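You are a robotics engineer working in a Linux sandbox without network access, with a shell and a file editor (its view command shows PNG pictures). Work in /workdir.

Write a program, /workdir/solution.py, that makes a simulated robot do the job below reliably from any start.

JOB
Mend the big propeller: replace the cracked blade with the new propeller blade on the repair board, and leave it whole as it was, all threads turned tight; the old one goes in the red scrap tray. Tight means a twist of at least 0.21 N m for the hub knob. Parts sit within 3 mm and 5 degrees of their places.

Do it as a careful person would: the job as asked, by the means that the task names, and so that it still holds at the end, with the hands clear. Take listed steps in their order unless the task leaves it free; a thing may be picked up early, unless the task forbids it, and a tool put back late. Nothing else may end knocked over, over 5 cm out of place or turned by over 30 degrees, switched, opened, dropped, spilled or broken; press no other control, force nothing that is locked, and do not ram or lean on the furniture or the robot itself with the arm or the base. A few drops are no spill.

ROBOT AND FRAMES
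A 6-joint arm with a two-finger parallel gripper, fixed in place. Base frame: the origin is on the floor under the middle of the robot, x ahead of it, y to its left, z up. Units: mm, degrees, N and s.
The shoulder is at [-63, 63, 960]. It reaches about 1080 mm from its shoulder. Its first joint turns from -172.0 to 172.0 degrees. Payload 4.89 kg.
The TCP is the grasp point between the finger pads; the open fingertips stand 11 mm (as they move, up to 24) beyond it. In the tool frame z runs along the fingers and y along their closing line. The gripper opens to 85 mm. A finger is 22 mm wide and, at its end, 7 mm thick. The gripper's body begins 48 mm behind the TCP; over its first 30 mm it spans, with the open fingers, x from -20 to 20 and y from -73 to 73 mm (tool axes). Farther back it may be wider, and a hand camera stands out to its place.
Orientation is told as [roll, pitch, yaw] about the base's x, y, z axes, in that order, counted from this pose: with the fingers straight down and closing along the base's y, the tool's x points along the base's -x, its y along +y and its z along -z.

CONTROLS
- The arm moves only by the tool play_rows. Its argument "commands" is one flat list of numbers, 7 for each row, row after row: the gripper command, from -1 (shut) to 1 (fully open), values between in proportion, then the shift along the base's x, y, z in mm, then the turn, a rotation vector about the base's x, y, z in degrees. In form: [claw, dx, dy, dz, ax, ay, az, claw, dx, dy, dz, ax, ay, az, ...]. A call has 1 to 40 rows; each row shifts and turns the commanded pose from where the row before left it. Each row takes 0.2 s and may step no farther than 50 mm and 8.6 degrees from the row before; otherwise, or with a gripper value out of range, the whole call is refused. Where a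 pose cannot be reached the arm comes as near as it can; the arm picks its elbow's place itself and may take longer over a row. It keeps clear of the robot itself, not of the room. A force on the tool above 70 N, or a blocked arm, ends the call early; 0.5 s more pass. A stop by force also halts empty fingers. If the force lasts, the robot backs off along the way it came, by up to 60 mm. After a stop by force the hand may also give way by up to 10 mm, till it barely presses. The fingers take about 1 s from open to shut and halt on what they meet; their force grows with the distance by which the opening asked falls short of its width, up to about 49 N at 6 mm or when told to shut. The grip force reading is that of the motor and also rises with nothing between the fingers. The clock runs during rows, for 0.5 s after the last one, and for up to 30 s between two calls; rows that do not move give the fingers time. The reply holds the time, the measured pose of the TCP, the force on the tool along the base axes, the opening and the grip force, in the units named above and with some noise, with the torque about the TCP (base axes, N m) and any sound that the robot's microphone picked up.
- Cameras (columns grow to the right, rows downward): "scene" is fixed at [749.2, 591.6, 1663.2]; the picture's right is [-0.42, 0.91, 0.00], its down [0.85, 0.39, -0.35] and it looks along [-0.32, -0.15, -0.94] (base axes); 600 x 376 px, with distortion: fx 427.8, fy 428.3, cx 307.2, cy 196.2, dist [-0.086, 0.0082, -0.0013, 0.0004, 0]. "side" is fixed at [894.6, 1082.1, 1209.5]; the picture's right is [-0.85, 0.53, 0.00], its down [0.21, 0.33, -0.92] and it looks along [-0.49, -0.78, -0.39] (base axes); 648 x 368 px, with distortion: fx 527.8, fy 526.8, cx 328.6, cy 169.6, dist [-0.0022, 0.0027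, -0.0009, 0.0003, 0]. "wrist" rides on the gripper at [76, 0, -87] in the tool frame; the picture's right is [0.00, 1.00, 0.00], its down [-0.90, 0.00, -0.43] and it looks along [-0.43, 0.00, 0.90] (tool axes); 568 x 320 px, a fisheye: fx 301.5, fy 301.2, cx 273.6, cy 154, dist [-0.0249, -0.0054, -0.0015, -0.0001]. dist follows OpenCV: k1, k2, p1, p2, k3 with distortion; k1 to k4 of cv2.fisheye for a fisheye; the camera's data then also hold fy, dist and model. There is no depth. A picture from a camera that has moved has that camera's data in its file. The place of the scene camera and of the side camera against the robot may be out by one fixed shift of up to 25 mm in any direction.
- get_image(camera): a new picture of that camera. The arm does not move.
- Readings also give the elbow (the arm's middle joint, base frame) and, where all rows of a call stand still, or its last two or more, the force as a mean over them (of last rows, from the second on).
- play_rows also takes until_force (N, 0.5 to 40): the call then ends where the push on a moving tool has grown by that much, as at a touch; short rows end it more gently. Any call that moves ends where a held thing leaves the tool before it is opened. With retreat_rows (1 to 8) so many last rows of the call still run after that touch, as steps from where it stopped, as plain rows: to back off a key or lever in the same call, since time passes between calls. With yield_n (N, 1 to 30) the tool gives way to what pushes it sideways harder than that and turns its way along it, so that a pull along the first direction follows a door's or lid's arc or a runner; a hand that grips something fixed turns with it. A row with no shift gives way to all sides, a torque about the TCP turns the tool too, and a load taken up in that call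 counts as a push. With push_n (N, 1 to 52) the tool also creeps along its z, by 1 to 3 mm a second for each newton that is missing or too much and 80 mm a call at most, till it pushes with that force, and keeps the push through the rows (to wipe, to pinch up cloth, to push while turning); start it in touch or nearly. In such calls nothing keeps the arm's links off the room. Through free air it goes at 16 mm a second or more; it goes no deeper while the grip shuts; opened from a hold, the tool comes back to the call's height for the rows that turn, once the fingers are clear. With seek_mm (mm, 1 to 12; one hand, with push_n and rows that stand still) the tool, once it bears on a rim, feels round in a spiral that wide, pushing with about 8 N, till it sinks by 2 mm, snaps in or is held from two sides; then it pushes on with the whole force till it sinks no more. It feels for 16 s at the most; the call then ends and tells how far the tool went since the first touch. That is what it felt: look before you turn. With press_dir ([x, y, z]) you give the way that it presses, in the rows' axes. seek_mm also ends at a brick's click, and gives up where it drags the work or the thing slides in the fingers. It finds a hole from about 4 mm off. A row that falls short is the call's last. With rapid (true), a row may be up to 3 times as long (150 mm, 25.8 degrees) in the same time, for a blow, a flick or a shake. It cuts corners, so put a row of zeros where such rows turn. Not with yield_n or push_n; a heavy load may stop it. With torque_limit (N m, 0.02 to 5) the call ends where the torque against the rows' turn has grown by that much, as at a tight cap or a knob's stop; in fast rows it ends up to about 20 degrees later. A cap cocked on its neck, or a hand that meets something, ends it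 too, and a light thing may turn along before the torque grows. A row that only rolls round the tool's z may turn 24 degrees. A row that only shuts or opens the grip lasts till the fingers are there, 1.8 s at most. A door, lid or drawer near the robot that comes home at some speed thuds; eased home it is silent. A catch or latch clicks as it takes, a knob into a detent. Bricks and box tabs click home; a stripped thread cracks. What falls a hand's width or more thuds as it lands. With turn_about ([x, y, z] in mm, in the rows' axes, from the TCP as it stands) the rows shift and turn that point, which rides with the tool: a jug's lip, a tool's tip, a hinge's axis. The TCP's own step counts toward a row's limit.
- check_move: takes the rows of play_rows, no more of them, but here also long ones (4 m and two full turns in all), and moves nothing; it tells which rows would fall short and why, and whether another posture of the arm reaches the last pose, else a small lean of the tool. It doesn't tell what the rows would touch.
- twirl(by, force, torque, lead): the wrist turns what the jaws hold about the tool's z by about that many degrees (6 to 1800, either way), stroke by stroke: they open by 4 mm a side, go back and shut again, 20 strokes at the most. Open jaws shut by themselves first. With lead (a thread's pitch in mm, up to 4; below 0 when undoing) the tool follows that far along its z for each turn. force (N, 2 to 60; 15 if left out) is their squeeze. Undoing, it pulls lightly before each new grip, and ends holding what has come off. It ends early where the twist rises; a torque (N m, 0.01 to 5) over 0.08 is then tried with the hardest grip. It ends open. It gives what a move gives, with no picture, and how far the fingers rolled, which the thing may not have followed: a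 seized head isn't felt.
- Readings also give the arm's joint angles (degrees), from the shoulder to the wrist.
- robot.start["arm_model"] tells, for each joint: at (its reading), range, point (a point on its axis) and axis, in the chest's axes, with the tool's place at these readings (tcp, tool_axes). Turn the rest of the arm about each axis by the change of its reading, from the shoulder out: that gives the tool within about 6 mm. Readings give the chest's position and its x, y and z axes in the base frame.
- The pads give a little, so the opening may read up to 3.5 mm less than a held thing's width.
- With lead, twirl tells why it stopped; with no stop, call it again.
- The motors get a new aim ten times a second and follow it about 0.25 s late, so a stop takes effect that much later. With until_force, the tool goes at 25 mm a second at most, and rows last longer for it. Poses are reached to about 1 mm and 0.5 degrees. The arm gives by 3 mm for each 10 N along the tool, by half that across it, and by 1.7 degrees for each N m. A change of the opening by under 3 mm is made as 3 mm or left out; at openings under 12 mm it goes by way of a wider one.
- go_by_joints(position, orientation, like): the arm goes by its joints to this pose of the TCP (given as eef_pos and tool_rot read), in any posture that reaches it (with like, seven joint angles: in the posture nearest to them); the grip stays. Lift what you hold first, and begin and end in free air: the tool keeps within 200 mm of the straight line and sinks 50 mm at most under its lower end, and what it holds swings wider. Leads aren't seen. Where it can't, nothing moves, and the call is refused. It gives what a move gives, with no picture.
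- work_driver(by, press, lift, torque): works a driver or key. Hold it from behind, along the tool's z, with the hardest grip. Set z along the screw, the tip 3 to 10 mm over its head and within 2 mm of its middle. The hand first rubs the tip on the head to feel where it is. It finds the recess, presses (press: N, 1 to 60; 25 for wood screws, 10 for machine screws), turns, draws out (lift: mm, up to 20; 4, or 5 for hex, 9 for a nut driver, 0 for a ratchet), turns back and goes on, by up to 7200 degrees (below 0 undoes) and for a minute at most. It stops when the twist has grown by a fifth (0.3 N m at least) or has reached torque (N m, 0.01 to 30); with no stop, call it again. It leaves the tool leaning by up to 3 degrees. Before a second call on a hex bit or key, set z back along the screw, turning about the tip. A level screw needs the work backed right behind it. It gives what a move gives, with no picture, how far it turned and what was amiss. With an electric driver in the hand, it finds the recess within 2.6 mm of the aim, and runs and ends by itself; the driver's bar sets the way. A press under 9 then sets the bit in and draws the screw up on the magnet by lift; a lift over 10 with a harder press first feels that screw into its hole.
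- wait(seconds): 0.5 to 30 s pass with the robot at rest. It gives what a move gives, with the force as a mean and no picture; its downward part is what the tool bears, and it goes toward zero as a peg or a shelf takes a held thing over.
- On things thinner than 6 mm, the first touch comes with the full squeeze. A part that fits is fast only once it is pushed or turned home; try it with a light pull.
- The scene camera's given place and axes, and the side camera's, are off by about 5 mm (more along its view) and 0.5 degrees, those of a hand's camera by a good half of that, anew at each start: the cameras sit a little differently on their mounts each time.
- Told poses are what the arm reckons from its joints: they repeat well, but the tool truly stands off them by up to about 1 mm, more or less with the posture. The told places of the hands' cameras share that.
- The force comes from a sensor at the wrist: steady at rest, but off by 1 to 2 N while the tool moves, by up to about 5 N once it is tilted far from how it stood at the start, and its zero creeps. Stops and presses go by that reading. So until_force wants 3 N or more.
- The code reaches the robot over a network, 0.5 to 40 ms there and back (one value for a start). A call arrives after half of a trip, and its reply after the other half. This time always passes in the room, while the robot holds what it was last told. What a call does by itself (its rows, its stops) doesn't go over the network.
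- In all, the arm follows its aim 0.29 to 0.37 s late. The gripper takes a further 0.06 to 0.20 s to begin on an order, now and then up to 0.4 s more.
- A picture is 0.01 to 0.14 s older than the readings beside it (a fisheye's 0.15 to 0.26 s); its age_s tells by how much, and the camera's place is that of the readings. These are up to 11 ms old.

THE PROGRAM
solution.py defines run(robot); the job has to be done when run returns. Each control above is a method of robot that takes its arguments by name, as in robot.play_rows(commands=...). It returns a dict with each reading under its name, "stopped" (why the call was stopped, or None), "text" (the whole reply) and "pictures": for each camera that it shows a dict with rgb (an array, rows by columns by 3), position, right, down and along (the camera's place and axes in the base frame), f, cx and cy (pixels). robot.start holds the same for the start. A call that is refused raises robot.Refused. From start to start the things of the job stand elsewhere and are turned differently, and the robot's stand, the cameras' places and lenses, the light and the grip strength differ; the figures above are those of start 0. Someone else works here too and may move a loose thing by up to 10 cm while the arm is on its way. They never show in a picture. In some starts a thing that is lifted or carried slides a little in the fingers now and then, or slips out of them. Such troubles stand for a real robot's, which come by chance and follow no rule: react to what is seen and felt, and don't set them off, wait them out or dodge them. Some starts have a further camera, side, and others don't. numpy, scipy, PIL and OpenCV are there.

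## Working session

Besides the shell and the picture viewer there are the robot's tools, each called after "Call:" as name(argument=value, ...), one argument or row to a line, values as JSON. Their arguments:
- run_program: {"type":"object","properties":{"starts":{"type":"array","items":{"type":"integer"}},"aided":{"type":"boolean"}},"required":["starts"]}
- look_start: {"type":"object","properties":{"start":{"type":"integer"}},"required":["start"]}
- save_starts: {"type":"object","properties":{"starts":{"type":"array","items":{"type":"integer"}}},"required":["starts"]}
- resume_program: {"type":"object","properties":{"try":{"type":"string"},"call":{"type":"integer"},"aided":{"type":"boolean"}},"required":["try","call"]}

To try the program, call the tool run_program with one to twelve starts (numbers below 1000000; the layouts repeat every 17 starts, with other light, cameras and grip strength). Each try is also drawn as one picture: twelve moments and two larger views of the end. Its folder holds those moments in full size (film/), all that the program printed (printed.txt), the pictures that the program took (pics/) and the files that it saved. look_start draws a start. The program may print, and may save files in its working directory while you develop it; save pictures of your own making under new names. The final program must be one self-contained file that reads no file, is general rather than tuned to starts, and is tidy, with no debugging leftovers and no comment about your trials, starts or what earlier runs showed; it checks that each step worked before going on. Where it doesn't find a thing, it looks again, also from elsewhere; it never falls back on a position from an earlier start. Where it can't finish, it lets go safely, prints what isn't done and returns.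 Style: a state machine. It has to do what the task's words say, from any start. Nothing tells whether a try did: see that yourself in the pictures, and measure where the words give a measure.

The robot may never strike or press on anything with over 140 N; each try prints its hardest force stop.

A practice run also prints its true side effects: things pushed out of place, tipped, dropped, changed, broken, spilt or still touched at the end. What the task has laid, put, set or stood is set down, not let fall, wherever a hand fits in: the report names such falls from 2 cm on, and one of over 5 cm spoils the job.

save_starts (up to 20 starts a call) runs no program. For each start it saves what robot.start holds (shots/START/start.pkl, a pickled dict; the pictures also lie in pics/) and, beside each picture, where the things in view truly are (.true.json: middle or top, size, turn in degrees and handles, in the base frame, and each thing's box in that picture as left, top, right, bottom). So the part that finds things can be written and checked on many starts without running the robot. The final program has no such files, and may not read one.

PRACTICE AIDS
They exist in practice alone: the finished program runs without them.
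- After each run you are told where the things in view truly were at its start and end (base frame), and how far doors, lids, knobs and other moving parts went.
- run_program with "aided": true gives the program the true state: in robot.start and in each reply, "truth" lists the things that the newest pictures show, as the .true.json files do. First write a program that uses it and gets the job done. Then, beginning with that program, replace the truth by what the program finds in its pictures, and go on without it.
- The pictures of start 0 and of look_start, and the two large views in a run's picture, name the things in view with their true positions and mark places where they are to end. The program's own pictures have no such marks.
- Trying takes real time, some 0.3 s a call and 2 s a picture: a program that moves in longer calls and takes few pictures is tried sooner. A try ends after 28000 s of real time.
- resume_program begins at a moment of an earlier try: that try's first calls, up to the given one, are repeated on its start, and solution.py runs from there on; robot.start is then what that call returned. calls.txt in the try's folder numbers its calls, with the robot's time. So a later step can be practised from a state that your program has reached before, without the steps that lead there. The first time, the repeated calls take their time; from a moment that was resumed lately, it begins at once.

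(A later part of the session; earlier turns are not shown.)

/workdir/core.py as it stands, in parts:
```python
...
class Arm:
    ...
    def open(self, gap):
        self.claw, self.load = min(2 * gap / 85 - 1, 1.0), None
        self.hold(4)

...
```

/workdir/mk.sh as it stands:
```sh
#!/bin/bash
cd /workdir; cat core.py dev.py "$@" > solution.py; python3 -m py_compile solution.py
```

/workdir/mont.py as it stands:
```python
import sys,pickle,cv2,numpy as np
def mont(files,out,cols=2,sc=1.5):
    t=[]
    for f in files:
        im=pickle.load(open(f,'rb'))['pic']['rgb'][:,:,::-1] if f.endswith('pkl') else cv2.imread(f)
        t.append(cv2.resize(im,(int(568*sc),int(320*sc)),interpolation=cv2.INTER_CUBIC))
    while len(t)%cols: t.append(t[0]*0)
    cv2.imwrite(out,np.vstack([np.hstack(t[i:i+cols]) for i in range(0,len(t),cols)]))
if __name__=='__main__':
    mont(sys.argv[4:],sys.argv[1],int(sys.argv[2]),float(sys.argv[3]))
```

```bash
cd /workdir && sed -n 520,900p core.py
```

```text
        if len(strength) < 12:
            return 0.0, pose, mount
        miss = misses(x)
        slopes = np.stack([(misses(x + d) - miss) * 1e3 for d in 1e-3 * np.eye(len(x))], 1)
        step = np.zeros(len(x))
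        for i in range(6):
            weights = strength / (1 + ((miss + slopes @ step) / max(0.4, span / 4 * (1 - i / 8))) ** 2)
            weighted = slopes.T * weights
            step = np.linalg.solve(weighted @ slopes + np.eye(len(x)), -weighted @ miss - x)
        x = x + step
    return float(np.mean(strength * (np.abs(misses(x)) < 1))), state(x)[0], (x * scale)[6:]


# ---------------------------------------------------------------- the arm

class Arm:
    """Moves the hand's frame and keeps track of the commanded pose."""

    def __init__(self, robot):
        self.robot, self.claw, self.load = robot, 1.0, None
        self.take(robot.start)

    def take(self, reply):
        """Start from a reply after which the commanded pose is not known."""
        self.reply, self.readings, self.still = reply, 1, False
        self.aim = self.pose

    @property
    def pose(self):
        return Pose(self.reply["eef_pos"], euler(self.reply["tool_rot"]))

    @property
    def gap(self):
        return self.reply["finger_gap"]

    def wrist_zero(self, pose):
        """The hand's yaw at which the last joint stands in the middle of its range."""
        now = self.pose.p
        swing = np.degrees(np.arctan2(pose.p[1], pose.p[0]) - np.arctan2(now[1], now[0]))
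        return self.reply["joint angles"][0] + wrap(swing)

    def can_turn_to(self, pose):
        return abs(wrap(pose.yaw - self.wrist_zero(pose))) < 163

    def rows_to(self, goal, step):
        joints, zero = self.reply["joint angles"], self.wrist_zero(goal)
        start, end = self.aim.angles, goal.angles
        start[2] = joints[0] - joints[-1] + wrap(start[2] - joints[0] + joints[-1])
        end[2] = start[2] + wrap(end[2] - start[2])
        if abs(end[2] - zero) > 168 and abs(end[2] - start[2]) > 5:
            end[2] = zero + wrap(end[2] - zero)
        shift = goal.p - self.aim.p
        count = int(max(1, np.ceil(np.linalg.norm(shift) / step), np.ceil(np.linalg.norm(end - start) / 7.5)))
        turns = Rotation.from_euler("xyz", np.linspace(start, end, count + 1), degrees=True)
        swings = (turns[1:] * turns[:-1].inv()).as_rotvec(degrees=True)
        return [[self.claw, *(shift / count), *swing] for swing in swings]

    def play(self, rows, **options):
        for i in range(0, len(rows), 40):
            commands = [float(number) for row in rows[i:i + 40] for number in row]
            self.reply = self.robot.play_rows(commands=commands, **options)
            if self.reply["stopped"]:
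                break
        why = self.reply["stopped"] or ""
        if "left the tool" in why or (self.load and self.gap < self.load - 5):
            self.load = None
            self.take(self.reply)
            raise Setback("the part slipped out of the fingers")
        return why

    def move(self, goal, step=40, touch=None):
        """Go straight to goal. With touch, stop at so many N and tell whether that happened."""
        start = self.aim
        why = self.play(self.rows_to(goal, step), **({"until_force": touch} if touch else {}))
        self.still = False
        if why and touch and "as much as was asked" in why:
            way = goal.p - start.p
            self.aim = between(start, goal, (self.pose.p - start.p) @ way / max(way @ way, 1e-9))
            return True
        if why:
            self.take(self.reply)
            raise Setback("the arm was stopped: " + why)
        self.aim = goal
        miss = goal.inverse() @ self.pose
        if np.linalg.norm(miss.p) > 8 or miss.rotation > 5:
            self.play(self.rows_to(start, 40))
            self.aim = start
            raise Setback("the arm did not reach its goal")
        if np.linalg.norm(self.reply["wrist_force"]) < 2.5:
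            self.readings += 1
            self.aim = between(goal, self.pose, 1 / min(self.readings, 8))
        return False

    def hold(self, rows=2):
        self.play([[self.claw, 0, 0, 0, 0, 0, 0]] * rows)
        self.still = True

    def open(self, gap):
        self.claw, self.load = min(2 * gap / 85 - 1, 1.0), None
        self.hold(4)

    def grip(self, width):
        """Shut the fingers and tell whether they hold something of that width."""
        self.claw = -1.0
        self.hold(5)
        self.load = self.gap if width - 3.5 < self.gap < width + 2 else None
        return self.load is not None

    def twirl(self, **options):
        self.take(self.robot.twirl(**options))
        self.claw, self.load = 2 * self.gap / 85 - 1, None
        return self.reply["stopped"] or ""

    def look(self, mount):
        if not self.still:
            self.hold()
        return View(self.robot.get_image(camera="wrist")["pictures"]["wrist"], mount, self.pose, self.gap)


# ---------------------------------------------------------------- the job

TRAVEL_Z = 58           # the empty hand travels so high over the hub's frame
TIP_MARGIN = 1.3        # fingertips stay so far above a gripped part's underside
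PITCH = 1.0             # of the knob's thread
TIGHT = 0.32            # the twist that the knob is tightened with
TRIES = 8               # for each state


class Mender:
    """The state machine. Each state is a method that returns the name of the next state."""

    def __init__(self, robot):
        self.robot, self.arm = robot, Arm(robot)
        self.mount = np.zeros(6)    # correction of the hand camera's told pose
        self.hub = None
        self.front = 1              # the sign of the hub's y towards the robot
        self.places = {}            # where each thing was last seen or put
        self.fixed = []             # further blocks to keep clear of
        self.overviews = []
        self.held, self.grip = None, None   # the held part's name and its pose in the hand

    def run(self):
        state, visits = "survey", {}
        while state != "done":
            visits[state] = visits.get(state, 0) + 1
            if visits[state] > TRIES:
                return self.give_up(state)
            try:
                state = getattr(self, state)()
            except (Setback, self.robot.Refused) as why:
                print(f"{state}: {why}")
                self.regain()
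        print("The propeller is mended.")

    def regain(self):
        """After a setback: lay down what is still held and lift the hand clear."""
        for _ in range(3):
            try:
                if self.arm.load:
                    self.lay_aside()
                self.held = None
                if self.hub is not None:
                    self.arm.open(max(self.arm.gap + 4, 20))
                    self.rise()
                return
            except (Setback, self.robot.Refused) as why:
                print(f"clearing the hand: {why}")

    def give_up(self, state):
        self.regain()
        print(f"Not done: the job stopped at '{state.replace('_', ' ')}'; this and all later steps are left.")

    # ------------------------------------------------------------ states

    def survey(self):
        """Find the propeller, tell its blades apart, calibrate the camera and find the rest."""
        self.hub = self.find_propeller()
        self.calibrate()
        self.places = {name: self.seat(name) for name in ("knob", "yoke", "cracked blade", "sound blade")}
        self.fixed = []
        self.overviews = [self.overview(0)]
        for name in ("tray", "new blade"):
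            self.locate(name)
        spare = self.places["new blade"]
        if spare.p[2] - self.board > 11:
            self.fixed = [(spare, *box) for box in BLADE_RESTS]
        return "unscrew_knob"

    def unscrew_knob(self):
        if not self.measure_hub(hub_edges, 30):
            self.locate("knob")
            if not self.seated("knob", 2.5, 10):
                return "park_knob"
        self.travel(self.over_knob(self.hub.yaw, 0), 42)
        if self.arm.move(self.over_knob(self.hub.yaw, 0), 5, touch=8):
            raise Setback("the fingers did not get round the knob")
        for _ in range(7):
            why = self.arm.twirl(by=-1800, force=15, lead=-PITCH)
            if "come off" in why and self.arm.grip(KNOB.width):
                self.take_over("knob", Pose([0, 0, self.tip_height(KNOB) - finger_reach(KNOB.width)]))
                self.arm.move(self.arm.aim.raised(8), 4)
                self.lay_aside()
                return "park_knob"
            if why:
                break
            self.centre_on_hub()
        raise Setback("the knob did not come off" + (why and ": " + why))

    def park_knob(self):
        return "park_yoke" if self.park("knob") else "park_knob"

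    def park_yoke(self):
        return "scrap_blade" if self.park("yoke") else "park_yoke"

    def scrap_blade(self):
        self.locate("tray")
        if self.seated("cracked blade", 0.1, 0.1):
            self.measure_hub(plate_edges(9), 76)
        else:
            self.locate("cracked blade")
            if self.in_tray():
                return "fit_blade"
        self.pick("cracked blade")
        if not self.plain_grip(20):
            self.lay_aside()
            return "scrap_blade"
        for _ in range(3):
            tray = self.places["tray"]
            ways = [level(tray.p, tray.yaw + yaw).moved(-72.5, 0, 4 + BLADE.rest) for yaw in (0, 180)]
            goal = min(ways, key=lambda way: abs(wrap(way.yaw - self.hub.yaw)))
            self.carry(goal)
            self.locate("tray")
            if np.linalg.norm(self.places["tray"].p - tray.p) < 5 and abs(wrap(self.places["tray"].yaw - tray.yaw)) < 3:
                self.carry(goal)
                if self.set_down(goal):
                    return "scrap_blade"
        raise Setback("the blade did not go into the tray")

    def fit_blade(self):
        self.locate("new blade")
        if self.seated("new blade", 2.0, 3):
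            return "fit_yoke"
        if not self.measure_hub(plate_edges(40), 70):
            raise Setback("the hub's pins are not to be seen")
        if self.fetch("new blade"):
            self.insert(PINS_Z - PLATE_Z)
        return "fit_blade"

    def fit_yoke(self):
        self.locate("yoke")
        if self.seated("yoke", 2.0, 3):
            return "fit_knob"
        self.measure_hub(plate_edges(9), 76)
        if self.fetch("yoke"):
            self.insert(STUD_Z + YOKE.under)
        return "fit_yoke"

    def fit_knob(self):
        if not self.measure_hub(yoke_edges, 30):
            self.locate("knob")
            if self.seated("knob", 2.0, 5, 8):
                return "tighten_knob"
        self.locate("knob")
        if not self.fetch("knob"):
            return "fit_knob"
        on_stud = self.hub.moved(z=STUD_Z + KNOB.under)
        self.carry(on_stud, 7)
        self.measure_grip()
        if np.abs(self.grip.p[:2]).max() > 1.5:
            raise Setback("the knob sits off the middle of the fingers")
        self.arm.move(self.hand_for(on_stud.raised(5)), 5)
        if not self.arm.move(self.hand_for(on_stud.raised(-6)), 1, touch=5):
            raise Setback("the knob did not meet the stud")
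        self.arm.twirl(by=900, force=15, lead=PITCH, torque=TIGHT)
        self.held, self.places["knob"] = None, on_stud.raised(-2.5)
        return "tighten_knob"

    def tighten_knob(self):
        if self.arm.pose.p[2] > self.over_knob(0, 9).p[2] or np.linalg.norm(self.hub.into(self.arm.pose.p)[:2]) > 4:
            rise = np.clip(self.knob_top() - self.hub.p[2] - KNOB_TOP_Z, 0, 7)
            self.travel(self.over_knob(self.hub.yaw, rise), 42)
            if self.arm.move(self.over_knob(self.hub.yaw, rise), 5, touch=8):
                raise Setback("the fingers did not get round the knob")
        tight = False
        for _ in range(4):
            self.centre_on_hub()
            why = self.arm.twirl(by=900, force=15, lead=PITCH, torque=TIGHT)
            tight = "torque" in why
            if why:
                break
        self.arm.open(42)
        self.rise()
        self.locate("knob")
        if not self.seated("knob", 2.5, 10, 8):
            return "fit_knob"
        rise = self.knob_top() - self.hub.p[2] - KNOB_TOP_Z
        if tight and rise < 1.2:
            return "check"
        print(f"tighten_knob: the knob stands {rise:.1f} mm high and is {'tight' if tight else 'loose'}")
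        return "unscrew_knob" if tight or rise > 5 else "tighten_knob"

    def check(self):
        self.locate("tray")
        self.locate("cracked blade")
        if not self.in_tray():
            self.pick("cracked blade")
            self.lay_aside()
            return "check"
        self.arm.open(60)
        self.rise()
        self.arm.move(self.hub.moved(y=60 * self.front, z=160))
        return "done"

    # ------------------------------------------------------------ where things are

    @property
    def board(self):
        return self.hub.p[2] + BOARD_Z

    def seat(self, name):
        return self.hub @ SEATS[name]

    def seated(self, name, distance, angle, height=0):
        """Whether the part was seen in its seat on the hub, or at most so much higher."""
        if name not in self.places:
            return False
        miss = self.seat(name).inverse() @ self.places[name]
        miss.p[2] -= np.clip(miss.p[2], 0, height)
        return np.linalg.norm(miss.p) < distance and (miss.tilt if name == "knob" else miss.rotation) < angle

    def in_tray(self):
        points = self.places["tray"].into(self.places["cracked blade"].out(np.vstack(BLADE.solids)))
        return bool((np.abs(points[:, :2]) < [107, 40]).all() and points[:, 2].max() < 27)

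    def blocks(self, but=None):
        """All that stands on the board, as boxes."""
        wall = sorted([-46 * self.front, -55 * self.front])
        blocks = [(self.hub, *box) for box in STAND] + self.fixed
        blocks.append((self.hub, [-300, wall[0], BOARD_Z], [300, wall[1], BOARD_Z + 22]))
        for name, pose in self.places.items():
            if name != but:
                blocks += [(pose, *box) for box in (TRAY_BOXES if name == "tray" else SHAPES[name].boxes)]
        return blocks

    def sights(self, views, name):
        """The views, without the pixels of known things that look like the one named."""
        alike = {"knob": ["tray"], "tray": ["knob"], "yoke": []}.get(
            name, [other for other in SHAPES if SHAPES[other] is BLADE and other != name])
        solids = [self.places[other].out(solid) for other in alike if other in self.places
                  for solid in SHAPES[other].solids]
        if name == "yoke":
            solids.append(self.hub.out(slab(-40, 40, 17, PLATE_Z - 5, PLATE_Z, 1)))
        if self.held:
            solids += [(self.arm.pose @ self.grip).out(solid) for solid in SHAPES[self.held].solids]
        return [(view, view.without(solids)) for view in views]

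    # ------------------------------------------------------------ looking

    def look_from(self, hand):
        self.travel(hand, lower=True)
        return self.arm.look(self.mount)

    def facing_board(self, x, y, z):
        """A hand pose over the hub's frame (y towards the robot) with the camera on the robot's side."""
        return self.hub.moved(x, y * self.front, z, yaw=-90 * self.front)

    def overview(self, number):
        spots = [(0, 85, 220), (-130, 20, 170), (130, 20, 170), (0, -70, 200), (-230, 130, 220), (230, 130, 220)]
        return self.look_from(self.facing_board(*spots[number % len(spots)]))

    def find_propeller(self):
        """The hub's frame, roughly: from the room's cameras first, then from the hand's."""
        start, heights = self.arm.pose, np.arange(600, 1001, 20)
        for attempt in range(6):
            pictures = self.robot.start["pictures"]
            if attempt:
                swing = turn([0, 0, (0, 25, -25, 50, -50, 0)[attempt]])
                self.arm.move(Pose(swing @ start.p + 60 * UP, swing @ start.R))
                views = [self.arm.look(self.mount)] + [
                    View(self.robot.get_image(camera=name)["pictures"][name]) for name in pictures if name != "wrist"]
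            else:
```

```bash
cd /workdir && sed -n 900,1281p core.py
```

```text
            else:
                views = [View(picture) for name, picture in pictures.items() if name != "wrist"]
            found = [item for view in views
                     for item in spot([(view, view.open)], PROPELLER, heights, [4, 4, 10, 0, 0, 2], count=3)]
            for score, rough in sorted(found, key=lambda item: -item[0])[:2]:
                if score < 0.45:
                    break
                self.set_hub(rough)
                view = self.overview(0)
                seen = spot([(view, view.open)], PROPELLER, rough.p[2] + np.arange(-60, 91, 10),
                            [3, 3, 5, 0, 0, 1.5], rough.p, 130, 2)
                if seen and seen[0][0] > 0.6:
                    return seen[0][1]
        self.hub = None
        raise Setback("the propeller is not to be seen")

    def set_hub(self, pose):
        self.hub = level(pose.p, pose.yaw)
        self.front = 1 if self.hub.into([0, 0, 0])[1] > 0 else -1

    def calibrate(self):
        """Measure the hub and the camera's mounting together, from all round and by one touch."""
        self.set_hub(self.hub)
        self.arm.open(85)
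        views = [self.look_from(self.facing_board(x, 0, 95)) for x in (-105, 105)]
        _, pose = polish([(view, view.open) for view in views], PROPELLER, self.hub, [3, 3, 6, 0, 0, 1])
        marks = [np.mean([crack_marks(view, pose.moved(yaw=yaw) @ SEATS["new blade"])
                          for view in views if abs(pose.moved(yaw=yaw).into(view.pose.p)[0] - 105) < 60])
                 for yaw in (0, 180)]
        if max(marks) < 0.02 + 2 * min(marks):
            raise Setback("the cracked blade cannot be told from the sound one")
        self.set_hub(pose.moved(yaw=180 * int(np.argmax(marks))))
        self.fit_mount(views, 8, (14, 10, 6, 4, 2))
        views += [self.look_from(self.hub.moved(x, 0, z, yaw=yaw))
                  for x, z, yaw in ((-25, 62, 180), (0, 58, -90 * self.front), (60, 120, 0), (15, 58, 0))]
        self.fit_mount(views, 8, (12, 8, 5, 3, 2))
        self.hub = self.hub.at_height(self.knob_top() - KNOB_TOP_Z)
        self.fit_mount(views, 0, (10, 6, 4, 3, 2, 2))

    def fit_mount(self, views, height_spread, spans):
        score, pose, mount = adjust(views, hub_edges, self.hub, [10, 10, height_spread, 0, 0, 3], spans, self.mount)
        if score < 0.6:
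            raise Setback("the hub does not show clearly")
        self.set_hub(pose)
        self.mount = mount

    def knob_top(self):
        """The height of the knob on the hub, felt with shut fingers."""
        seated = self.hub.moved(z=KNOB_TOP_Z + finger_reach(0))
        self.travel(seated, 0)
        if not self.arm.move(seated.raised(-10), 2, touch=4):
            raise Setback("the knob is not on the hub")
        self.arm.move(self.arm.aim.raised(-1.2))
        top = self.arm.pose.p[2] - finger_reach(0)
        self.rise()
        return top

    def measure_hub(self, edges, x):
        """Look at the hub from x along it and follow a small shift of the stand."""
        for shift, height in ((0, TRAVEL_Z), (-12, TRAVEL_Z + 20)):
            view = self.look_from(self.hub.moved(x + shift, 0, height))
            score, pose, _ = adjust([view], edges, self.hub, [2, 2, 0, 0, 0, 0.3])
            if score > 0.65:
                mounted = [name for name in SEATS if self.seated(name, 0.1, 0.1)]
                self.hub = pose
                self.places.update({name: self.seat(name) for name in mounted})
                return True
        return False

    def locate(self, name):
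        """Measure a thing's pose: where it was last, or else wherever it can be spotted."""
        last, shape = self.places.pop(name, None), SHAPES[name]
        if last is not None and self.inspect(name, last):
            return self.places[name]
        heights = self.board + np.array([15] if shape is TRAY else [-5, 6, 16, 28, 40, 52, 64])
        spread = [5, 5, 0, 0, 0, 3] if shape is TRAY else [4, 3, 4, 0, 5, 3]
        self.overviews = self.overviews if last is None and len(self.overviews) == 1 else [self.overview(0)]
        views, refuted = list(self.overviews), []
        for number in range(1, 7):
            for score, guess in spot(self.sights(views[-3:], name), shape, heights, spread, self.hub.p, 520):
                if score > 0.3 and all(np.linalg.norm(guess.p - p) > 12 for p in refuted):
                    if self.inspect(name, guess):
                        return self.places[name]
                    refuted.append(guess.p)
                    break
            views.append(self.overview(number))
        self.overviews = []
        raise Setback(f"the {name} is not to be found")

    def inspect(self, name, guess):
        """Look at a thing closely from two sides; note its pose if it is there."""
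        shape = SHAPES[name]
        guess = self.canonical(name, guess)
        middle = level(guess.out([60 if shape is BLADE else 0, 0, 0]), guess.yaw)
        middle = middle.at_height(self.hub.p[2] + TRAVEL_Z)
        if shape is TRAY:
            spread, views = [6, 6, 1, 0, 0, 3], [self.look_from(self.reachable(middle.moved(z=25), 40))]
        else:
            side = self.hub.moved(yaw=-90 * self.front).yaw
            across = min((middle.moved(yaw=yaw) for yaw in (90, -90)), key=lambda p: abs(wrap(p.yaw - side)))
            spread = [4, 4, 4, 0, 4, 4]
            views = [self.look_from(self.reachable(across, 5)), self.look_from(self.reachable(middle, 0))]
        sights = self.sights(views, name)
        fits = []
        for start in (guess, polish(sights, shape, guess, spread)[1]):
            for attitude in self.attitudes(name, start):
                score, pose, _ = adjust(views, shape.edges, attitude, spread[:3] + [spread[4] * 2] + spread[4:])
                colours = likeness(sights, shape, pose.p[None], pose.R[None])[0]
                fits.append((score if colours > 0.15 else 0, pose))
        score, pose = max(fits, key=lambda fit: fit[0])
        if score < 0.55 or (name == "new blade" and crack_marks(views[0], pose) > 0.03):
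            return False
        self.places[name] = self.canonical(name, pose)
        return True

    def reachable(self, hand, ahead):
        """The hand pose, or its opposite if the wrist cannot turn to it, moved so far ahead."""
        return (hand if self.arm.can_turn_to(hand) else hand.moved(yaw=180)).moved(ahead)

    @staticmethod
    def attitudes(name, pose):
        """The ways in which a thing may lie at this pose."""
        if name == "knob":
            return [level(pose.p, 0)] + [level(pose.p, yaw).moved(pitch=90) for yaw in range(0, 180, 30)]
        rolls = {"tray": [0], "yoke": [0, 45, -45, 90]}.get(name, [0, 35, -35, 180])
        return [pose.moved(roll=roll) for roll in rolls]

    def canonical(self, name, pose):
        """Of the poses that look the same, the one most like the hub's."""
        if name in ("yoke", "knob") and pose.R[2, 2] < 0:
            pose = pose.moved(roll=180)
        yaws = {"knob": range(0, 360, 2), "yoke": (0, 180), "tray": (0, 180)}.get(name, (0,))
        return max((pose.moved(yaw=yaw) for yaw in yaws), key=lambda p: np.trace(self.hub.R.T @ p.R))

    def measure_grip(self):
        """See how the part sits in the fingers now."""
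        shape, view = SHAPES[self.held], self.arm.look(self.mount)
        edges = root_edges if shape is BLADE else shape.edges
        spread = {YOKE: [2, 0.5, 2, 0, 3, 0.3], KNOB: [1.5, 0.5, 1.5, 0, 0, 0], BLADE: [1, 0.5, 0.7, 0, 2, 0]}[shape]
        score, pose, _ = adjust([view], edges, view.hand @ self.grip, spread, (6, 4, 3, 2))
        if score > 0.5:
            self.grip = view.hand.inverse() @ pose
        return score > 0.5

    # ------------------------------------------------------------ moving the hand

    def rise(self):
        height = self.hub.p[2] + TRAVEL_Z
        if self.arm.aim.p[2] < height - 1:
            if self.arm.aim.tilt > 8:
                self.arm.move(self.arm.aim.moved(z=30), 10)
            self.arm.move(self.arm.aim.at_height(max(height, self.arm.aim.p[2])), 20)

    def travel(self, goal, gap=None, lower=False):
        """Go clear over everything to above goal, or with lower to goal itself."""
        self.rise()
        height = max(goal.p[2], self.hub.p[2] + TRAVEL_Z)
        if gap is not None:
            self.arm.open(gap)
        if self.arm.aim.p[2] > height + 150:
            self.arm.move(goal.at_height(height + 100))
        self.arm.move(goal.at_height(height), 20 if self.held else 40)
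        if lower and goal.p[2] < height:
            self.arm.move(goal, 20)

    @staticmethod
    def tip_height(shape):
        """How far a part's origin lies above the fingertips in a plain grip."""
        return shape.under - (2.0 if shape is KNOB else TIP_MARGIN)

    def over_knob(self, yaw, rise):
        height = SEATS["knob"].p[2] + rise - self.tip_height(KNOB) + finger_reach(KNOB.width)
        return level(self.hub.p + height * UP, yaw)

    def centre_on_hub(self):
        lowest = self.over_knob(0, 0).p[2]
        self.arm.move(level([*self.hub.p[:2], max(self.arm.aim.p[2], lowest)], self.arm.aim.yaw))

    def hand_for(self, goal):
        return goal @ self.grip.inverse()

    # ------------------------------------------------------------ handling parts

    def grips(self, name):
        """Ways to hold a part, the plainest first: (its pose in the hand, its width)."""
        shape, ways = SHAPES[name], []
        spins = {KNOB: range(-180, 180, 15), YOKE: (0, 180, 90, -90), BLADE: (0, 180)}[shape]
        shifts = {KNOB: (0,), YOKE: (0, 15, -15, 28, -28), BLADE: (0, -8)}[shape]
        for spin, shift, pitch, lift in product(spins, shifts, (0, 15, -15, 30, -30, 45, 55), (0, 1.5, 3)):
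            by_ends = shape is YOKE and abs(spin) == 90
            if by_ends and shift:
                continue
            width, slant = (82 if by_ends else shape.width), np.radians(abs(pitch))
            depth = (self.tip_height(shape) - lift - 11 * np.sin(slant)) / np.cos(slant)
            hand = Pose([shift, 0, 0]).moved(yaw=spin).moved(pitch=pitch).moved(z=finger_reach(width) - depth)
            cost = abs(spin) / 30 + abs(shift) / 3 + abs(pitch) / 2 + 3 * lift + 40 * by_ends
            ways.append((cost, hand.inverse(), width))
        return [way[1:] for way in sorted(ways, key=lambda way: way[0])]

    def plan_grip(self, name):
        """A grip for which the hand has room: (the part's pose in the hand, width, opening)."""
        pose, blocks = self.places[name], self.blocks(but=name)
        floor = min(self.board, pose.out(np.vstack(SHAPES[name].solids))[:, 2].min())
        for slack, room in ((16, 0.6), (8, 0.6), (5, -1.5)):
            shells = {}
            for grip, width in self.grips(name):
                hand, gap = pose @ grip.inverse(), min(width + slack, 85)
                roll, pitch, _ = hand.angles
                if abs(roll) > 40 or not -32 < pitch < 62 or not self.arm.can_turn_to(hand):
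                    continue
                if width not in shells:
                    shells[width] = hand_points(width + 1, gap)
                points = np.vstack([hand.moved(z=back).out(shells[width]) for back in (0, 12, 25)])
                if points[:, 2].min() > floor + min(room, 0.3) and distance_to(blocks, points) > room:
                    return grip, width, gap
        raise Setback(f"there is no room for the fingers round the {name}")

    def pick(self, name):
        """Grip a part where it was seen and lift it free."""
        shape = SHAPES[name]
        if self.places[name].tilt < (10 if shape is KNOB else 3):
            self.places[name] = level(self.places[name].p, self.places[name].yaw)
        grip, width, gap = self.plan_grip(name)
        hand = self.places[name] @ grip.inverse()
        self.travel(hand.moved(z=25), gap, lower=True)
        if not self.seated(name, 0.1, 0.1):
            view = self.arm.look(self.mount)
            score, pose, _ = adjust([view], shape.edges, self.places[name], [2, 2, 0, 0, 0, 0 if shape is KNOB else 2])
            if score < 0.45:
                raise Setback(f"the {name} is no longer where it was")
            self.places[name] = pose
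            hand = pose @ grip.inverse()
            self.arm.move(hand.moved(z=14), 10)
        if self.arm.move(hand, 3, touch=6) and np.linalg.norm(self.arm.pose.p - hand.p) > 2.5:
            raise Setback(f"the fingers did not get round the {name}")
        if not self.arm.grip(width):
            raise Setback(f"the fingers did not close on the {name}")
        grip = self.arm.pose.inverse() @ self.places[name]
        if self.arm.move(Pose(self.arm.aim.p + 18 * self.lift_way(hand), self.arm.aim.R), 4, touch=15):
            self.arm.open(gap)
            raise Setback(f"the {name} is caught")
        self.take_over(name, self.squared(grip, width))
        self.measure_grip()

    @staticmethod
    def lift_way(hand):
        return hand.R[:, 2] if hand.tilt > 8 else UP

    @staticmethod
    def squared(grip, width):
        """A part's pose in the hand once the pads have centred it and laid it flat against them."""
        across = grip.R[:, np.argmax(np.abs(grip.R[1]))]
        swing = np.degrees(np.cross(across * np.sign(across[1]), [0, 1, 0]))
        return Pose(grip.p * [1, 0, 1], (turn(swing) if width != KNOB.width else np.eye(3)) @ grip.R)

    def take_over(self, name, grip):
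        self.held, self.grip = name, grip
        self.places.pop(name, None)

    def plain_grip(self, slant=6):
        """Whether the part is held from above, near its middle and across its width."""
        turned = self.grip.tilt if self.held == "knob" else self.grip.rotation
        return turned < slant and abs(self.grip.p[0]) < 6

    def fetch(self, name):
        """Pick a part up for fitting. One that could only be gripped askew is laid down flat first."""
        self.pick(name)
        if self.plain_grip():
            return True
        self.lay_aside()
        return False

    def clear_height(self, start, end, margin):
        """The height of the hand at which it and its load pass over all between two poses."""
        load = np.vstack([self.grip.out(SHAPES[self.held].shell), box_points(([-11, -22, -24], [11, 22, -23]), 8)])
        steps = int(np.linalg.norm(end.p - start.p) / 8 + (start.inverse() @ end).rotation / 4) + 2
        points = np.vstack([between(start, end, share).at_height(0).out(load) for share in np.linspace(0, 1, steps)])
        height = self.board - points[:, 2].min()
        for frame, low, high in self.blocks():
            corners = frame.out(list(product(*zip(low, high))))
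            flat = level(frame.p, frame.yaw)
            outer, local = flat.into(corners)[:, :2], flat.into(points)[:, :2]
            over = ((local > outer.min(0) - 6) & (local < outer.max(0) + 6)).all(1)
            if over.any():
                height = max(height, corners[:, 2].max() - points[over, 2].min())
        return height + margin

    def carry(self, goal, above=12):
        """Bring the held part to above goal: no higher than needed, and over the stand only last."""
        end = self.hand_for(goal)
        margin = 16 if SHAPES[self.held] is BLADE else 10
        beside = [self.hub.into(pose.p) for pose in (self.arm.aim, end)]
        legs = [end]
        if (abs(beside[0][1]) < 35) != (abs(beside[1][1]) < 35):
            x = min(beside, key=lambda p: abs(p[1]))[0]
            legs.insert(0, Pose(self.hub.out([x, 58 * self.front, 0]), (self.arm.aim if abs(beside[0][1]) < 35 else end).R))
        for leg in legs:
            height = self.clear_height(self.arm.aim, leg, margin)
            if (self.arm.aim.inverse() @ leg).rotation > 100:
                height = max(height, self.hub.p[2] + TRAVEL_Z) if margin > 10 else height + 5
            if leg is end:
                height = max(height, end.p[2] + above)
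            if abs(height - self.arm.aim.p[2]) > 2:
                self.arm.move(self.arm.aim.at_height(height), 10)
            self.arm.move(leg.at_height(height), 15)

    def set_down(self, goal):
        """Lower the part to goal and let go once it rests there. Tells whether it did."""
        self.measure_grip()
        hand = self.hand_for(goal)
        touched = self.arm.move(hand.raised(-16), 2, touch=4)
        if touched and self.arm.pose.p[2] > hand.p[2] + 9:
            self.arm.move(self.arm.aim.raised(15), 5)
            return False
        self.let_go(self.arm.pose @ self.grip)
        return True

    def let_go(self, place):
        self.places[self.held], self.held = place, None
        self.arm.open(self.arm.gap + 10)
        self.rise()

    def free_spot(self, name):
        """The nearest pose on bare board that leaves room round the part."""
        shape, blocks = SHAPES[name], self.blocks()
        low, high = shape.shell.min(0), shape.shell.max(0)
        patch = grid(np.arange(low[0] - 10, high[0] + 11, 6), np.arange(-24, 25, 6), -shape.rest)
        sights = [(view, view.open) for view in self.overviews]
        spots = []
        for x, y in product(range(-270, 271, 15), range(55, 161, 10)):
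            pose = self.hub.moved(x, y * self.front, BOARD_Z + shape.rest)
            points = pose.out(patch)
            bare = min([np.mean(view.colours[(*view.index(points), WOOD)] > 0.5) for view, _ in sights] or [1])
            room = min(distance_to(blocks, points + 4 * UP), 16)
            spots.append((np.linalg.norm((pose.p - self.arm.pose.p)[:2]) - 12 * room - 600 * bare, pose))
        return min(spots, key=lambda spot: spot[0])[1]

    def lay_aside(self):
        for _ in range(3):
            goal = self.free_spot(self.held)
            self.carry(goal)
            if self.set_down(goal):
                return
            self.fixed.append((goal, [-30, -30, -8], [30, 30, 20]))
        raise Setback("there is no free place on the board")

    def park(self, name):
        """Tell whether the part lies out of the way; if not, lay it aside."""
        pose = self.locate(name)
        if pose.p[2] < self.board + 20 and abs(self.hub.into(pose.p)[1]) > 45:
            return True
        self.pick(name)
        self.lay_aside()
        return False

    def insert(self, depth):
        """Lower the held part over the pins, feeling round for them if it lands on their tops."""
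        name = self.held
        seat = self.seat(name)
        self.carry(seat, depth + 6)
        self.measure_grip()
        offsets = [(0, 0), (1, 0), (-1, 0), (0, 1), (0, -1), (1, 1), (-1, -1), (1, -1), (-1, 1), (2, 0), (-2, 0),
                   (0, 2), (0, -2), (3, 0), (-3, 0)]
        for x, y in offsets:
            hand = self.hand_for(seat.moved(1.1 * x, 1.1 * y))
            self.arm.move(hand.raised(depth + 4), 5)
            touched = self.arm.move(hand.raised(-5), 1.5, touch=6)
            height = self.arm.pose.p[2] - hand.p[2]
            if touched and 2 < height < depth - 2.5:
                self.arm.move(hand.raised(-3), 1, touch=12)
                height = self.arm.pose.p[2] - hand.p[2]
            if height < 3:
                self.let_go(seat.raised(0.2))
                return
            self.arm.move(self.arm.aim.at_height(hand.p[2] + max(depth, height) + 4), 5)
            if (x, y) in ((0, 0), (0, -1)):
                self.measure_grip()
        raise Setback(f"the {name} did not go onto the pins")


def run(robot):
    Mender(robot).run()
```

```bash
cd /workdir && ./mk.sh && ls runs | tail -5
```

```text
009_start1
009_start2
009_start3
009_start4
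010_start3
```

Call:
run_program(
  starts=[5],
  aided=true,
)

```text
start 5: the program ran to its end; ended at 439 s after 175 calls; force stops 0; side effects: none; picture: runs/011_start5/film.png
truly, at the start (base frame, mm): propeller blade middle [635.0, 674.0, 812.0], turned 135.0 degrees; propeller blade middle [497.0, 642.0, 778.0], turned -45.0 degrees; hub yoke middle [704.0, 605.0, 820.0], turned -45.0 degrees; hub knob middle [704.0, 605.0, 832.0], turned -45.0 degrees; cracked blade middle [773.0, 536.0, 812.0], turned -45.0 degrees; scrap top [746.0, 392.0, 766.0], turned -45.0 degrees
truly, at the end (base frame, mm): propeller blade middle [635.0, 674.0, 812.0], turned 135.0 degrees; propeller blade middle [496.0, 641.0, 778.0], turned -46.0 degrees; hub yoke middle [615.0, 516.0, 766.0], turned -45.0 degrees; hub knob middle [659.0, 558.0, 769.0], turned 136.0 degrees; cracked blade middle [732.0, 387.0, 772.0], turned -45.0 degrees; scrap top [746.0, 392.0, 766.0], turned -45.0 degrees; red scrap tray middle [746.0, 392.0, 775.0], turned -45.0 degrees; repair board middle [661.0, 562.0, 767.0], turned -45.0 degrees; propeller stand middle [703.0, 605.0, 797.0], turned -45.0 degrees; flight pack middle [1020.0, 409.0, 768.0], turned -52.0 degrees
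truly, parts that move: aisle side small motor turns from 0 (shut) to 360 (open) degrees: 0 at the start, 0 to 0 on the way, 0 at the end; outer small motor turns from 0 (shut) to 360 (open) degrees: -0 at the start, -0 to -0 on the way, -0 at the end; battery strap turns from 0 (shut) to 150 (open) degrees: -0 at the start, -0 to -0 on the way, -0 at the end; phone stand turns from 0 (shut) to 44 (open) degrees: 44 at the start, 44 to 44 on the way, 44 at the end; receiver power button slides from 0 (shut) to 1 (open) mm: -0 at the start, -0 to -0 on the way, -0 at the end; receiver search button slides from 0 (shut) to 1 (open) mm: -0 at the start, -0 to -0 on the way, -0 at the end; phone power button slides from 0 (shut) to 1 (open) mm: -0 at the start, -0 to -0 on the way, -0 at the end; aisle side heavy motor turns from 0 (shut) to 360 (open) degrees: 0 at the start, 0 to 0 on the way, 0 at the end
park_yoke: the part slipped out of the fingers
scrap_blade: the part slipped out of the fingers
scrap_blade: the arm did not reach its goal
scrap_blade: the arm did not reach its goal
scrap_blade: the arm did not reach its goal
scrap_blade: the arm did not reach its goal
scrap_blade: the arm did not reach its goal
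scrap_blade: the arm did not reach its goal
scrap_blade: the arm did not reach its goal
Not done: the job stopped at 'scrap blade'; this and all later steps a
```

```bash
cd /workdir && cut -c1-220 runs/011_start5/log.txt | head -120
```

```text
   0.0 #0 == survey
   0.0 #0   spot [(1.0, [694.2 618.7 812.2|0.0 0.0 135.7]), (1.0, [691.8 614.1 832.1|0.0 0.0 135.6]), (0.98, [694.7 627.8 791.1|0.0 0.0 136.4])]
   0.0 #0   spot [(0.69, [696.9 646.9 802.9|0.0 0.0 139.2]), (0.64, [693.8 595.4 825.6|0.0 0.0 136.0]), (0.64, [700.9 695.5 781.2|0.0 0.0 140.6])]
   3.9 #3   spot [(1.0, [704.7 606.2 816.3|0.0 0.0 135.3]), (0.9, [707.2 613.9 801.8|0.0 0.0 134.8])]
  10.9 #10   mount [0.95] [ 0.17 -0.11 -0.18  0.01  0.06 -0.17] [702.7 605.4 819.9|0.0 0.0 -45.0]
  25.3 #22   mount [0.98] [-0.61 -0.88 -1.01 -0.36 -0.03 -0.2 ] [703.5 604.6 820.7|0.0 0.0 -45.0]
  31.5 #25     touch at [703.5 605.2 864.2|0.0 -0.1 -44.9] goal z 853.8 [0.0, 0.8, 0.5]
  33.1 #27   top 840.60
  33.1 #27   mount [0.98] [-0.62 -0.72 -1.35 -0.36 -0.03 -0.2 ] [703.5 604.6 821.1|0.0 0.0 -45.0]
  37.2 #30   spot [(1.0, [755.7 389.5 762.6|0.0 0.0 135.0]), (1.0, [753.3 393.6 762.6|0.0 0.0 134.7]), (0.57, [804.6 339.3 762.6|0.0 0.0 136.1])]
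  41.2 #33   inspect tray True [1.0, 0.91] [747.5 390.7 761.9|0.0 0.0 -45.1] err [ 1.5 -1.3 -0.1] yaw -45 tilt 0
  41.2 #33   spot [(0.68, [444.9 696.4 768.8|0.0 5.0 -43.1]), (0.57, [515.3 1038.8 837.9|-0.2 4.0 -136.3]), (0.56, [964.1 549.3 839.1|0.2 4.5 176.6])]
  50.0 #39   inspect new blade True [0.87, 0.87, 0.87] [445.9 692.7 777.5|-1.5 -0.3 -45.1] err [ 0.1 -0.7 -0.1] yaw -45 tilt 0
  50.0 #39 == unscrew_knob
  53.3 #42   hub True [1.0] [703.6 604.5 821.1|0.0 0.0 -45.1]
  57.9 #46 twirl -1800 fingers rolled: -771.0 strokes: 6 [703.2, 604.8, 852.9] 40.7
 121.1 #48 twirl -1800 fingers rolled: -720.0 strokes: 5 [703.6, 604.7, 855.7] 40.7
 184.3 #50 twirl -1800 fingers rolled: -720.0 strokes: 5 stopped: it has come off its thread and is still held [702.9, 605.0, 862.8] 26.3
 259.4 #58   grip knob [0.93] [0.0 -0.2 -19.4|-0.0 0.0 -0.0] err [ 0.2 -0.3  0.5] yaw 136 tilt 0
 261.9 #59     touch at [659.2 557.6 789.5|-0.1 0.1 -44.7] goal z 773.5 [0.0, -0.2, 0.6]
 261.9 #59   let go knob [659.0 557.4 770.1|-0.1 0.1 -44.7] hand [659.2 557.6 789.5|-0.1 0.1 -44.7]
 265.3 #61 == park_knob
 273.8 #67   inspect knob True [0.97, 0.96, 0.49] [658.8 557.9 770.0|2.5 -0.5 -44.2] err [-0.2 -0.1  0.7] yaw 136 tilt 0
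 273.8 #67 == park_yoke
 282.2 #73   inspect yoke True [0.91, 0.91, 0.9] [703.5 604.8 820.9|0.5 -0.1 -45.1] err [-0.5 -0.2  0.6] yaw -45 tilt 0
 282.2 #73   plan yoke ([0.0 0.0 -21.0|0.0 0.0 0.0], 18, 34)
 292.9 #83 STOP stopped in row 1: the held thing left the tool; the commanded pose is now the measured one [704.1, 604.6, 859.2]
 293.3 #83 PRINT park_yoke: the part slipped out of the fingers
 295.9 #85 == park_yoke
 295.9 #85   spot [(0.22, [724.7 650.6 790.0|-0.1 2.3 23.2]), (0.21, [738.9 666.5 756.0|0.0 1.0 29.9]), (0.21, [712.8 632.6 826.7|0.0 -1.1 13.7])]
 300.0 #88   spot [(0.42, [705.6 601.7 827.6|0.4 -11.9 142.0]), (0.31, [726.7 614.3 770.9|-0.2 6.5 141.2]), (0.3, [717.0 607.5 789.6|0.1 0.2 149.1])]
 306.7 #94   inspect yoke True [0.92, 0.92, 0.92] [703.1 604.8 820.9|-1.1 -0.0 -45.2] err [ 0.1 -0.2  0.6] yaw -45 tilt 0
 306.7 #94   plan yoke ([0.0 0.0 -21.0|0.0 0.0 0.0], 18, 34)
 318.8 #105   grip yoke [0.95] [0.3 0.1 -22.1|-0.0 -0.1 0.1] err [ 0.2  0.2 -0.1] yaw -45 tilt 0
 325.7 #111   grip yoke [0.95] [1.2 0.2 -22.7|0.0 -0.7 0.0] err [ 0.2 -0.  -1. ] yaw -45 tilt 0
 329.3 #112     touch at [614.1 516.3 789.0|-0.0 0.1 -45.2] goal z 773.8 [-0.2, 0.2, 0.7]
 329.3 #112   let go yoke [615.1 515.6 766.3|0.0 -0.6 -45.2] hand [614.1 516.3 789.0|-0.0 0.1 -45.2]
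 332.7 #114 == park_yoke
 340.8 #120   inspect yoke True [0.95, 0.95, 0.95] [615.0 515.7 766.8|3.1 0.3 -45.1] err [ 0.  -0.3  0.5] yaw -45 tilt 0
 340.8 #120 == scrap_blade
 345.5 #123   inspect tray True [1.0, 0.86] [747.3 390.4 761.6|-0.0 -0.0 -45.1] err [ 1.3 -1.6 -0.4] yaw -45 tilt 0
 349.1 #127   hub True [0.91] [703.4 604.3 821.1|0.0 0.0 -45.1]
 349.1 #127   plan cracked blade ([0.0 0.0 -21.5|0.0 0.0 0.0], 18, 34)
 360.2 #135   grip cracked blade [0.68] [-0.6 -0.2 -21.5|-0.0 0.3 -0.0] err [ 0.2 -0.5 -0.4] yaw -45 tilt 0
 366.6 #140 STOP stopped in row 3: the held thing left the tool; the commanded pose is now the measured one [697.5, 441.0, 879.1]
 367.8 #140 PRINT scrap_blade: the part slipped out of the fingers
 369.6 #141 == scrap_blade
 369.6 #141   spot [(1.0, [755.7 389.5 762.6|0.0 0.0 135.0]), (1.0, [753.3 393.6 762.6|0.0 0.0 134.7]), (0.57, [804.6 339.3 762.6|0.0 0.0 136.1])]
 372.1 #144   inspect tray True [1.0, 0.88] [746.8 391.4 761.8|0.0 0.0 -45.1] err [ 0.8 -0.6 -0.2] yaw -45 tilt 0
 372.1 #144   spot [(0.83, [741.5 597.0 794.0|-0.0 -0.6 -51.4]), (0.8, [765.4 592.7 765.9|-0.0 2.9 -48.6]), (0.8, [691.5 566.8 833.6|0.0 1.5 -33.6])]
 380.5 #150   inspect cracked blade False [0.18, 0.16, 0.15] None [741.5 597.0 794.0|-0.0 -0.6 -51.4]
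 385.0 #153   spot [(0.48, [487.5 1109.2 795.0|-0.0 2.4 -133.2]), (0.46, [708.0 570.0 799.9|-0.1 -3.3 -34.2]), (0.44, [988.8 603.8 820.4|-0.0 -0.6 -134.3])]
 389.2 #155 PRINT scrap_blade: the arm did not reach its goal
 390.8 #156 == scrap_blade
 397.3 #158 PRINT scrap_blade: the arm did not reach its goal
 398.9 #159 == scrap_blade
 398.9 #159   spot [(1.0, [755.7 389.5 762.6|0.0 0.0 135.0]), (1.0, [753.3 393.6 762.6|0.0 0.0 134.7]), (0.57, [804.6 339.3 762.6|0.0 0.0 136.1])]
 405.1 #161 PRINT scrap_blade: the arm did not reach its goal
 406.7 #162 == scrap_blade
 406.7 #162   spot [(1.0, [755.7 389.5 762.6|0.0 0.0 135.0]), (1.0, [753.3 393.6 762.6|0.0 0.0 134.7]), (0.57, [804.6 339.3 762.6|0.0 0.0 136.1])]
 412.8 #164 PRINT scrap_blade: the arm did not reach its goal
 414.4 #165 == scrap_blade
 414.4 #165   spot [(1.0, [755.7 389.5 762.6|0.0 0.0 135.0]), (1.0, [753.3 393.6 762.6|0.0 0.0 134.7]), (0.57, [804.6 339.3 762.6|0.0 0.0 136.1])]
 420.4 #167 PRINT scrap_blade: the arm did not reach its goal
 422.1 #168 == scrap_blade
 422.1 #168   spot [(1.0, [755.7 389.5 762.6|0.0 0.0 135.0]), (1.0, [753.3 393.6 762.6|0.0 0.0 134.7]), (0.57, [804.6 339.3 762.6|0.0 0.0 136.1])]
 428.6 #170 PRINT scrap_blade: the arm did not reach its goal
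 430.2 #171 == scrap_blade
 430.2 #171   spot [(1.0, [755.7 389.5 762.6|0.0 0.0 135.0]), (1.0, [753.3 393.6 762.6|0.0 0.0 134.7]), (0.57, [804.6 339.3 762.6|0.0 0.0 136.1])]
 436.2 #173 PRINT scrap_blade: the arm did not reach its goal
 439.4 #175 PRINT Not done: the job stopped at 'scrap blade'; this and all later steps are left.
 439.4 #175 cpu 3
```

View /workdir/runs/011_start5/film.png

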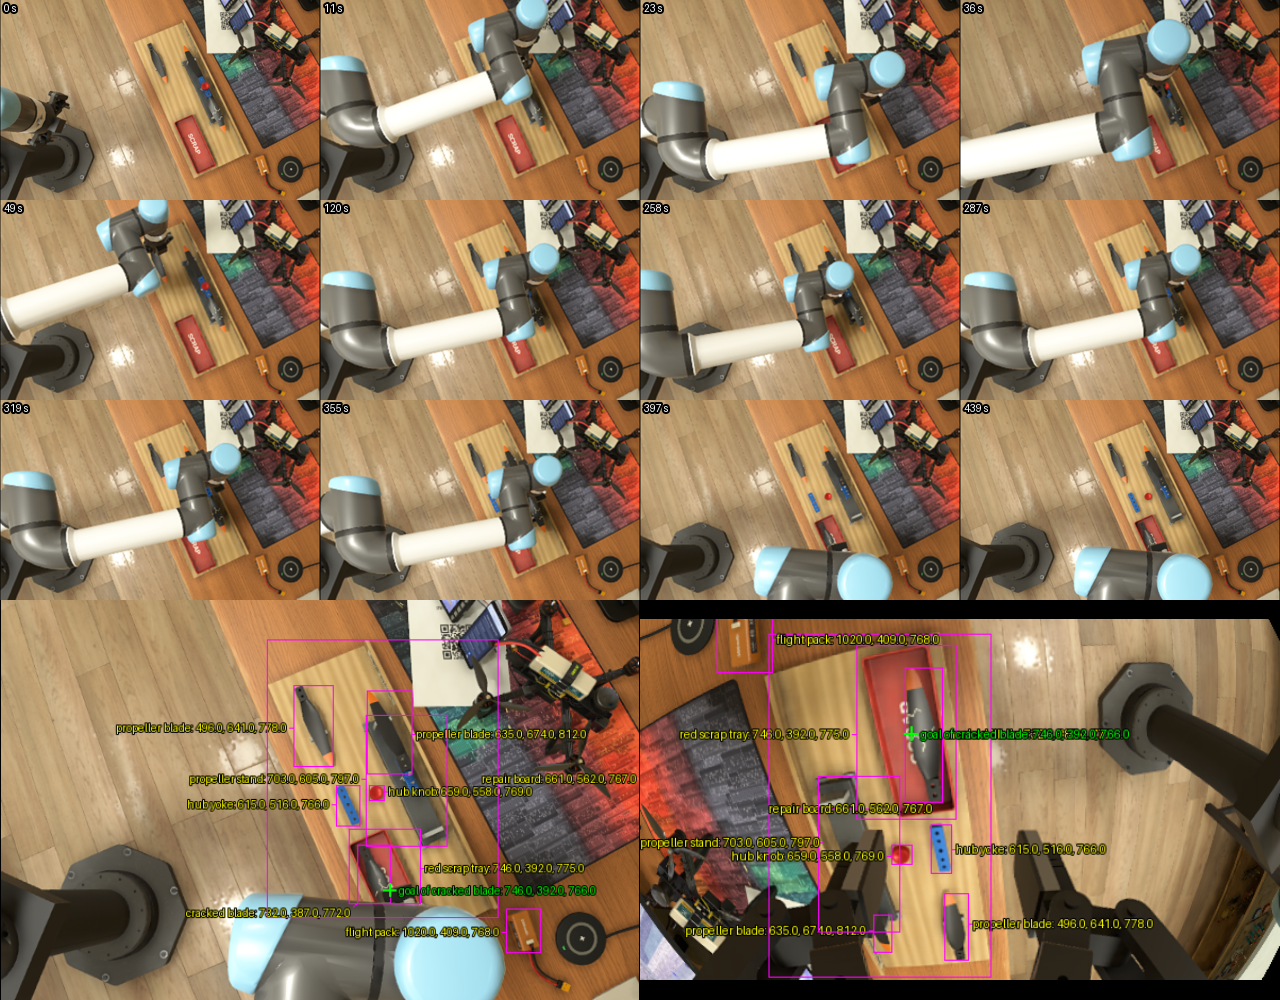

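```bash
cd /workdir && ls runs/011_start5/ | head -50 | tr '\n' ' '; python3 mont.py v/a.png 2 1 runs/011_start5/i088.pkl runs/011_start5/i135.pkl runs/011_start5/i144.pkl runs/011_start5/i153.pkl; sed -n '150,160p' runs/011_start5/calls.txt | cut -c1-300
```

```text
calls.txt film film.png i003.pkl i007.pkl i010.pkl i013.pkl i016.pkl i019.pkl i022.pkl i030.pkl i033.pkl i036.pkl i039.pkl i042.pkl i058.pkl i064.pkl i067.pkl i070.pkl i073.pkl i078.pkl i088.pkl i091.pkl i094.pkl i099.pkl i105.pkl i111.pkl i117.pkl i120.pkl i123.pkl i127.pkl i135.pkl i144.pkl i147.pkl i150.pkl i153.pkl log.txt pics printed.txt solution.py 150 380.5 s get_image
151 384.0 s play_rows
152 385.0 s play_rows
153 385.0 s get_image
154 386.2 s play_rows
155 389.2 s play_rows
156 390.8 s play_rows
157 394.1 s play_rows
158 397.3 s play_rows
159 398.9 s play_rows
160 402.1 s play_rows
```

View /workdir/v/a.png

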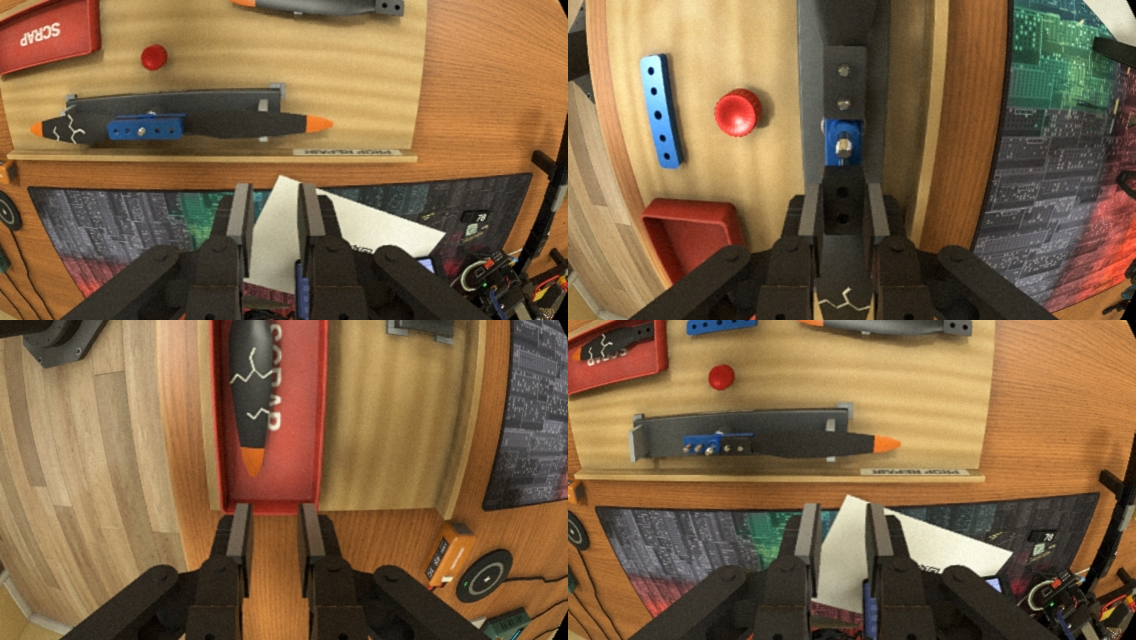

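```bash
cd /workdir && cat > solution.py <<'EOF'
def run(robot):
    f=open('log.txt','w')
    def L(*a): f.write(' '.join(map(str,a))+'\n')
    r=robot.check_move(commands=[1,300,0,0,0,0,0]); L(r)
    r=robot.check_move(commands=[1,300,0,0,0,0,0,1,0,600,0,0,0,0]); L(r)
    r=robot.check_move(commands=[1,0,0,0,0,0,-150,1,0,0,0,0,0,-100]); L(r)
    r=robot.play_rows(commands=[1,20,35,0,0,0,0]*20); L(r['text'],r['stopped'])
    r=robot.play_rows(commands=[1,-20,-35,0,0,0,0]*5); L(r['eef_pos'],r['tool_rot'],r['stopped'])
    r=robot.play_rows(commands=[1,-20,-35,0,0,0,0]*5); L(r['eef_pos'],r['tool_rot'],r['stopped'])
    L(list(r.keys()))
EOF
```

```text
(no output)
```

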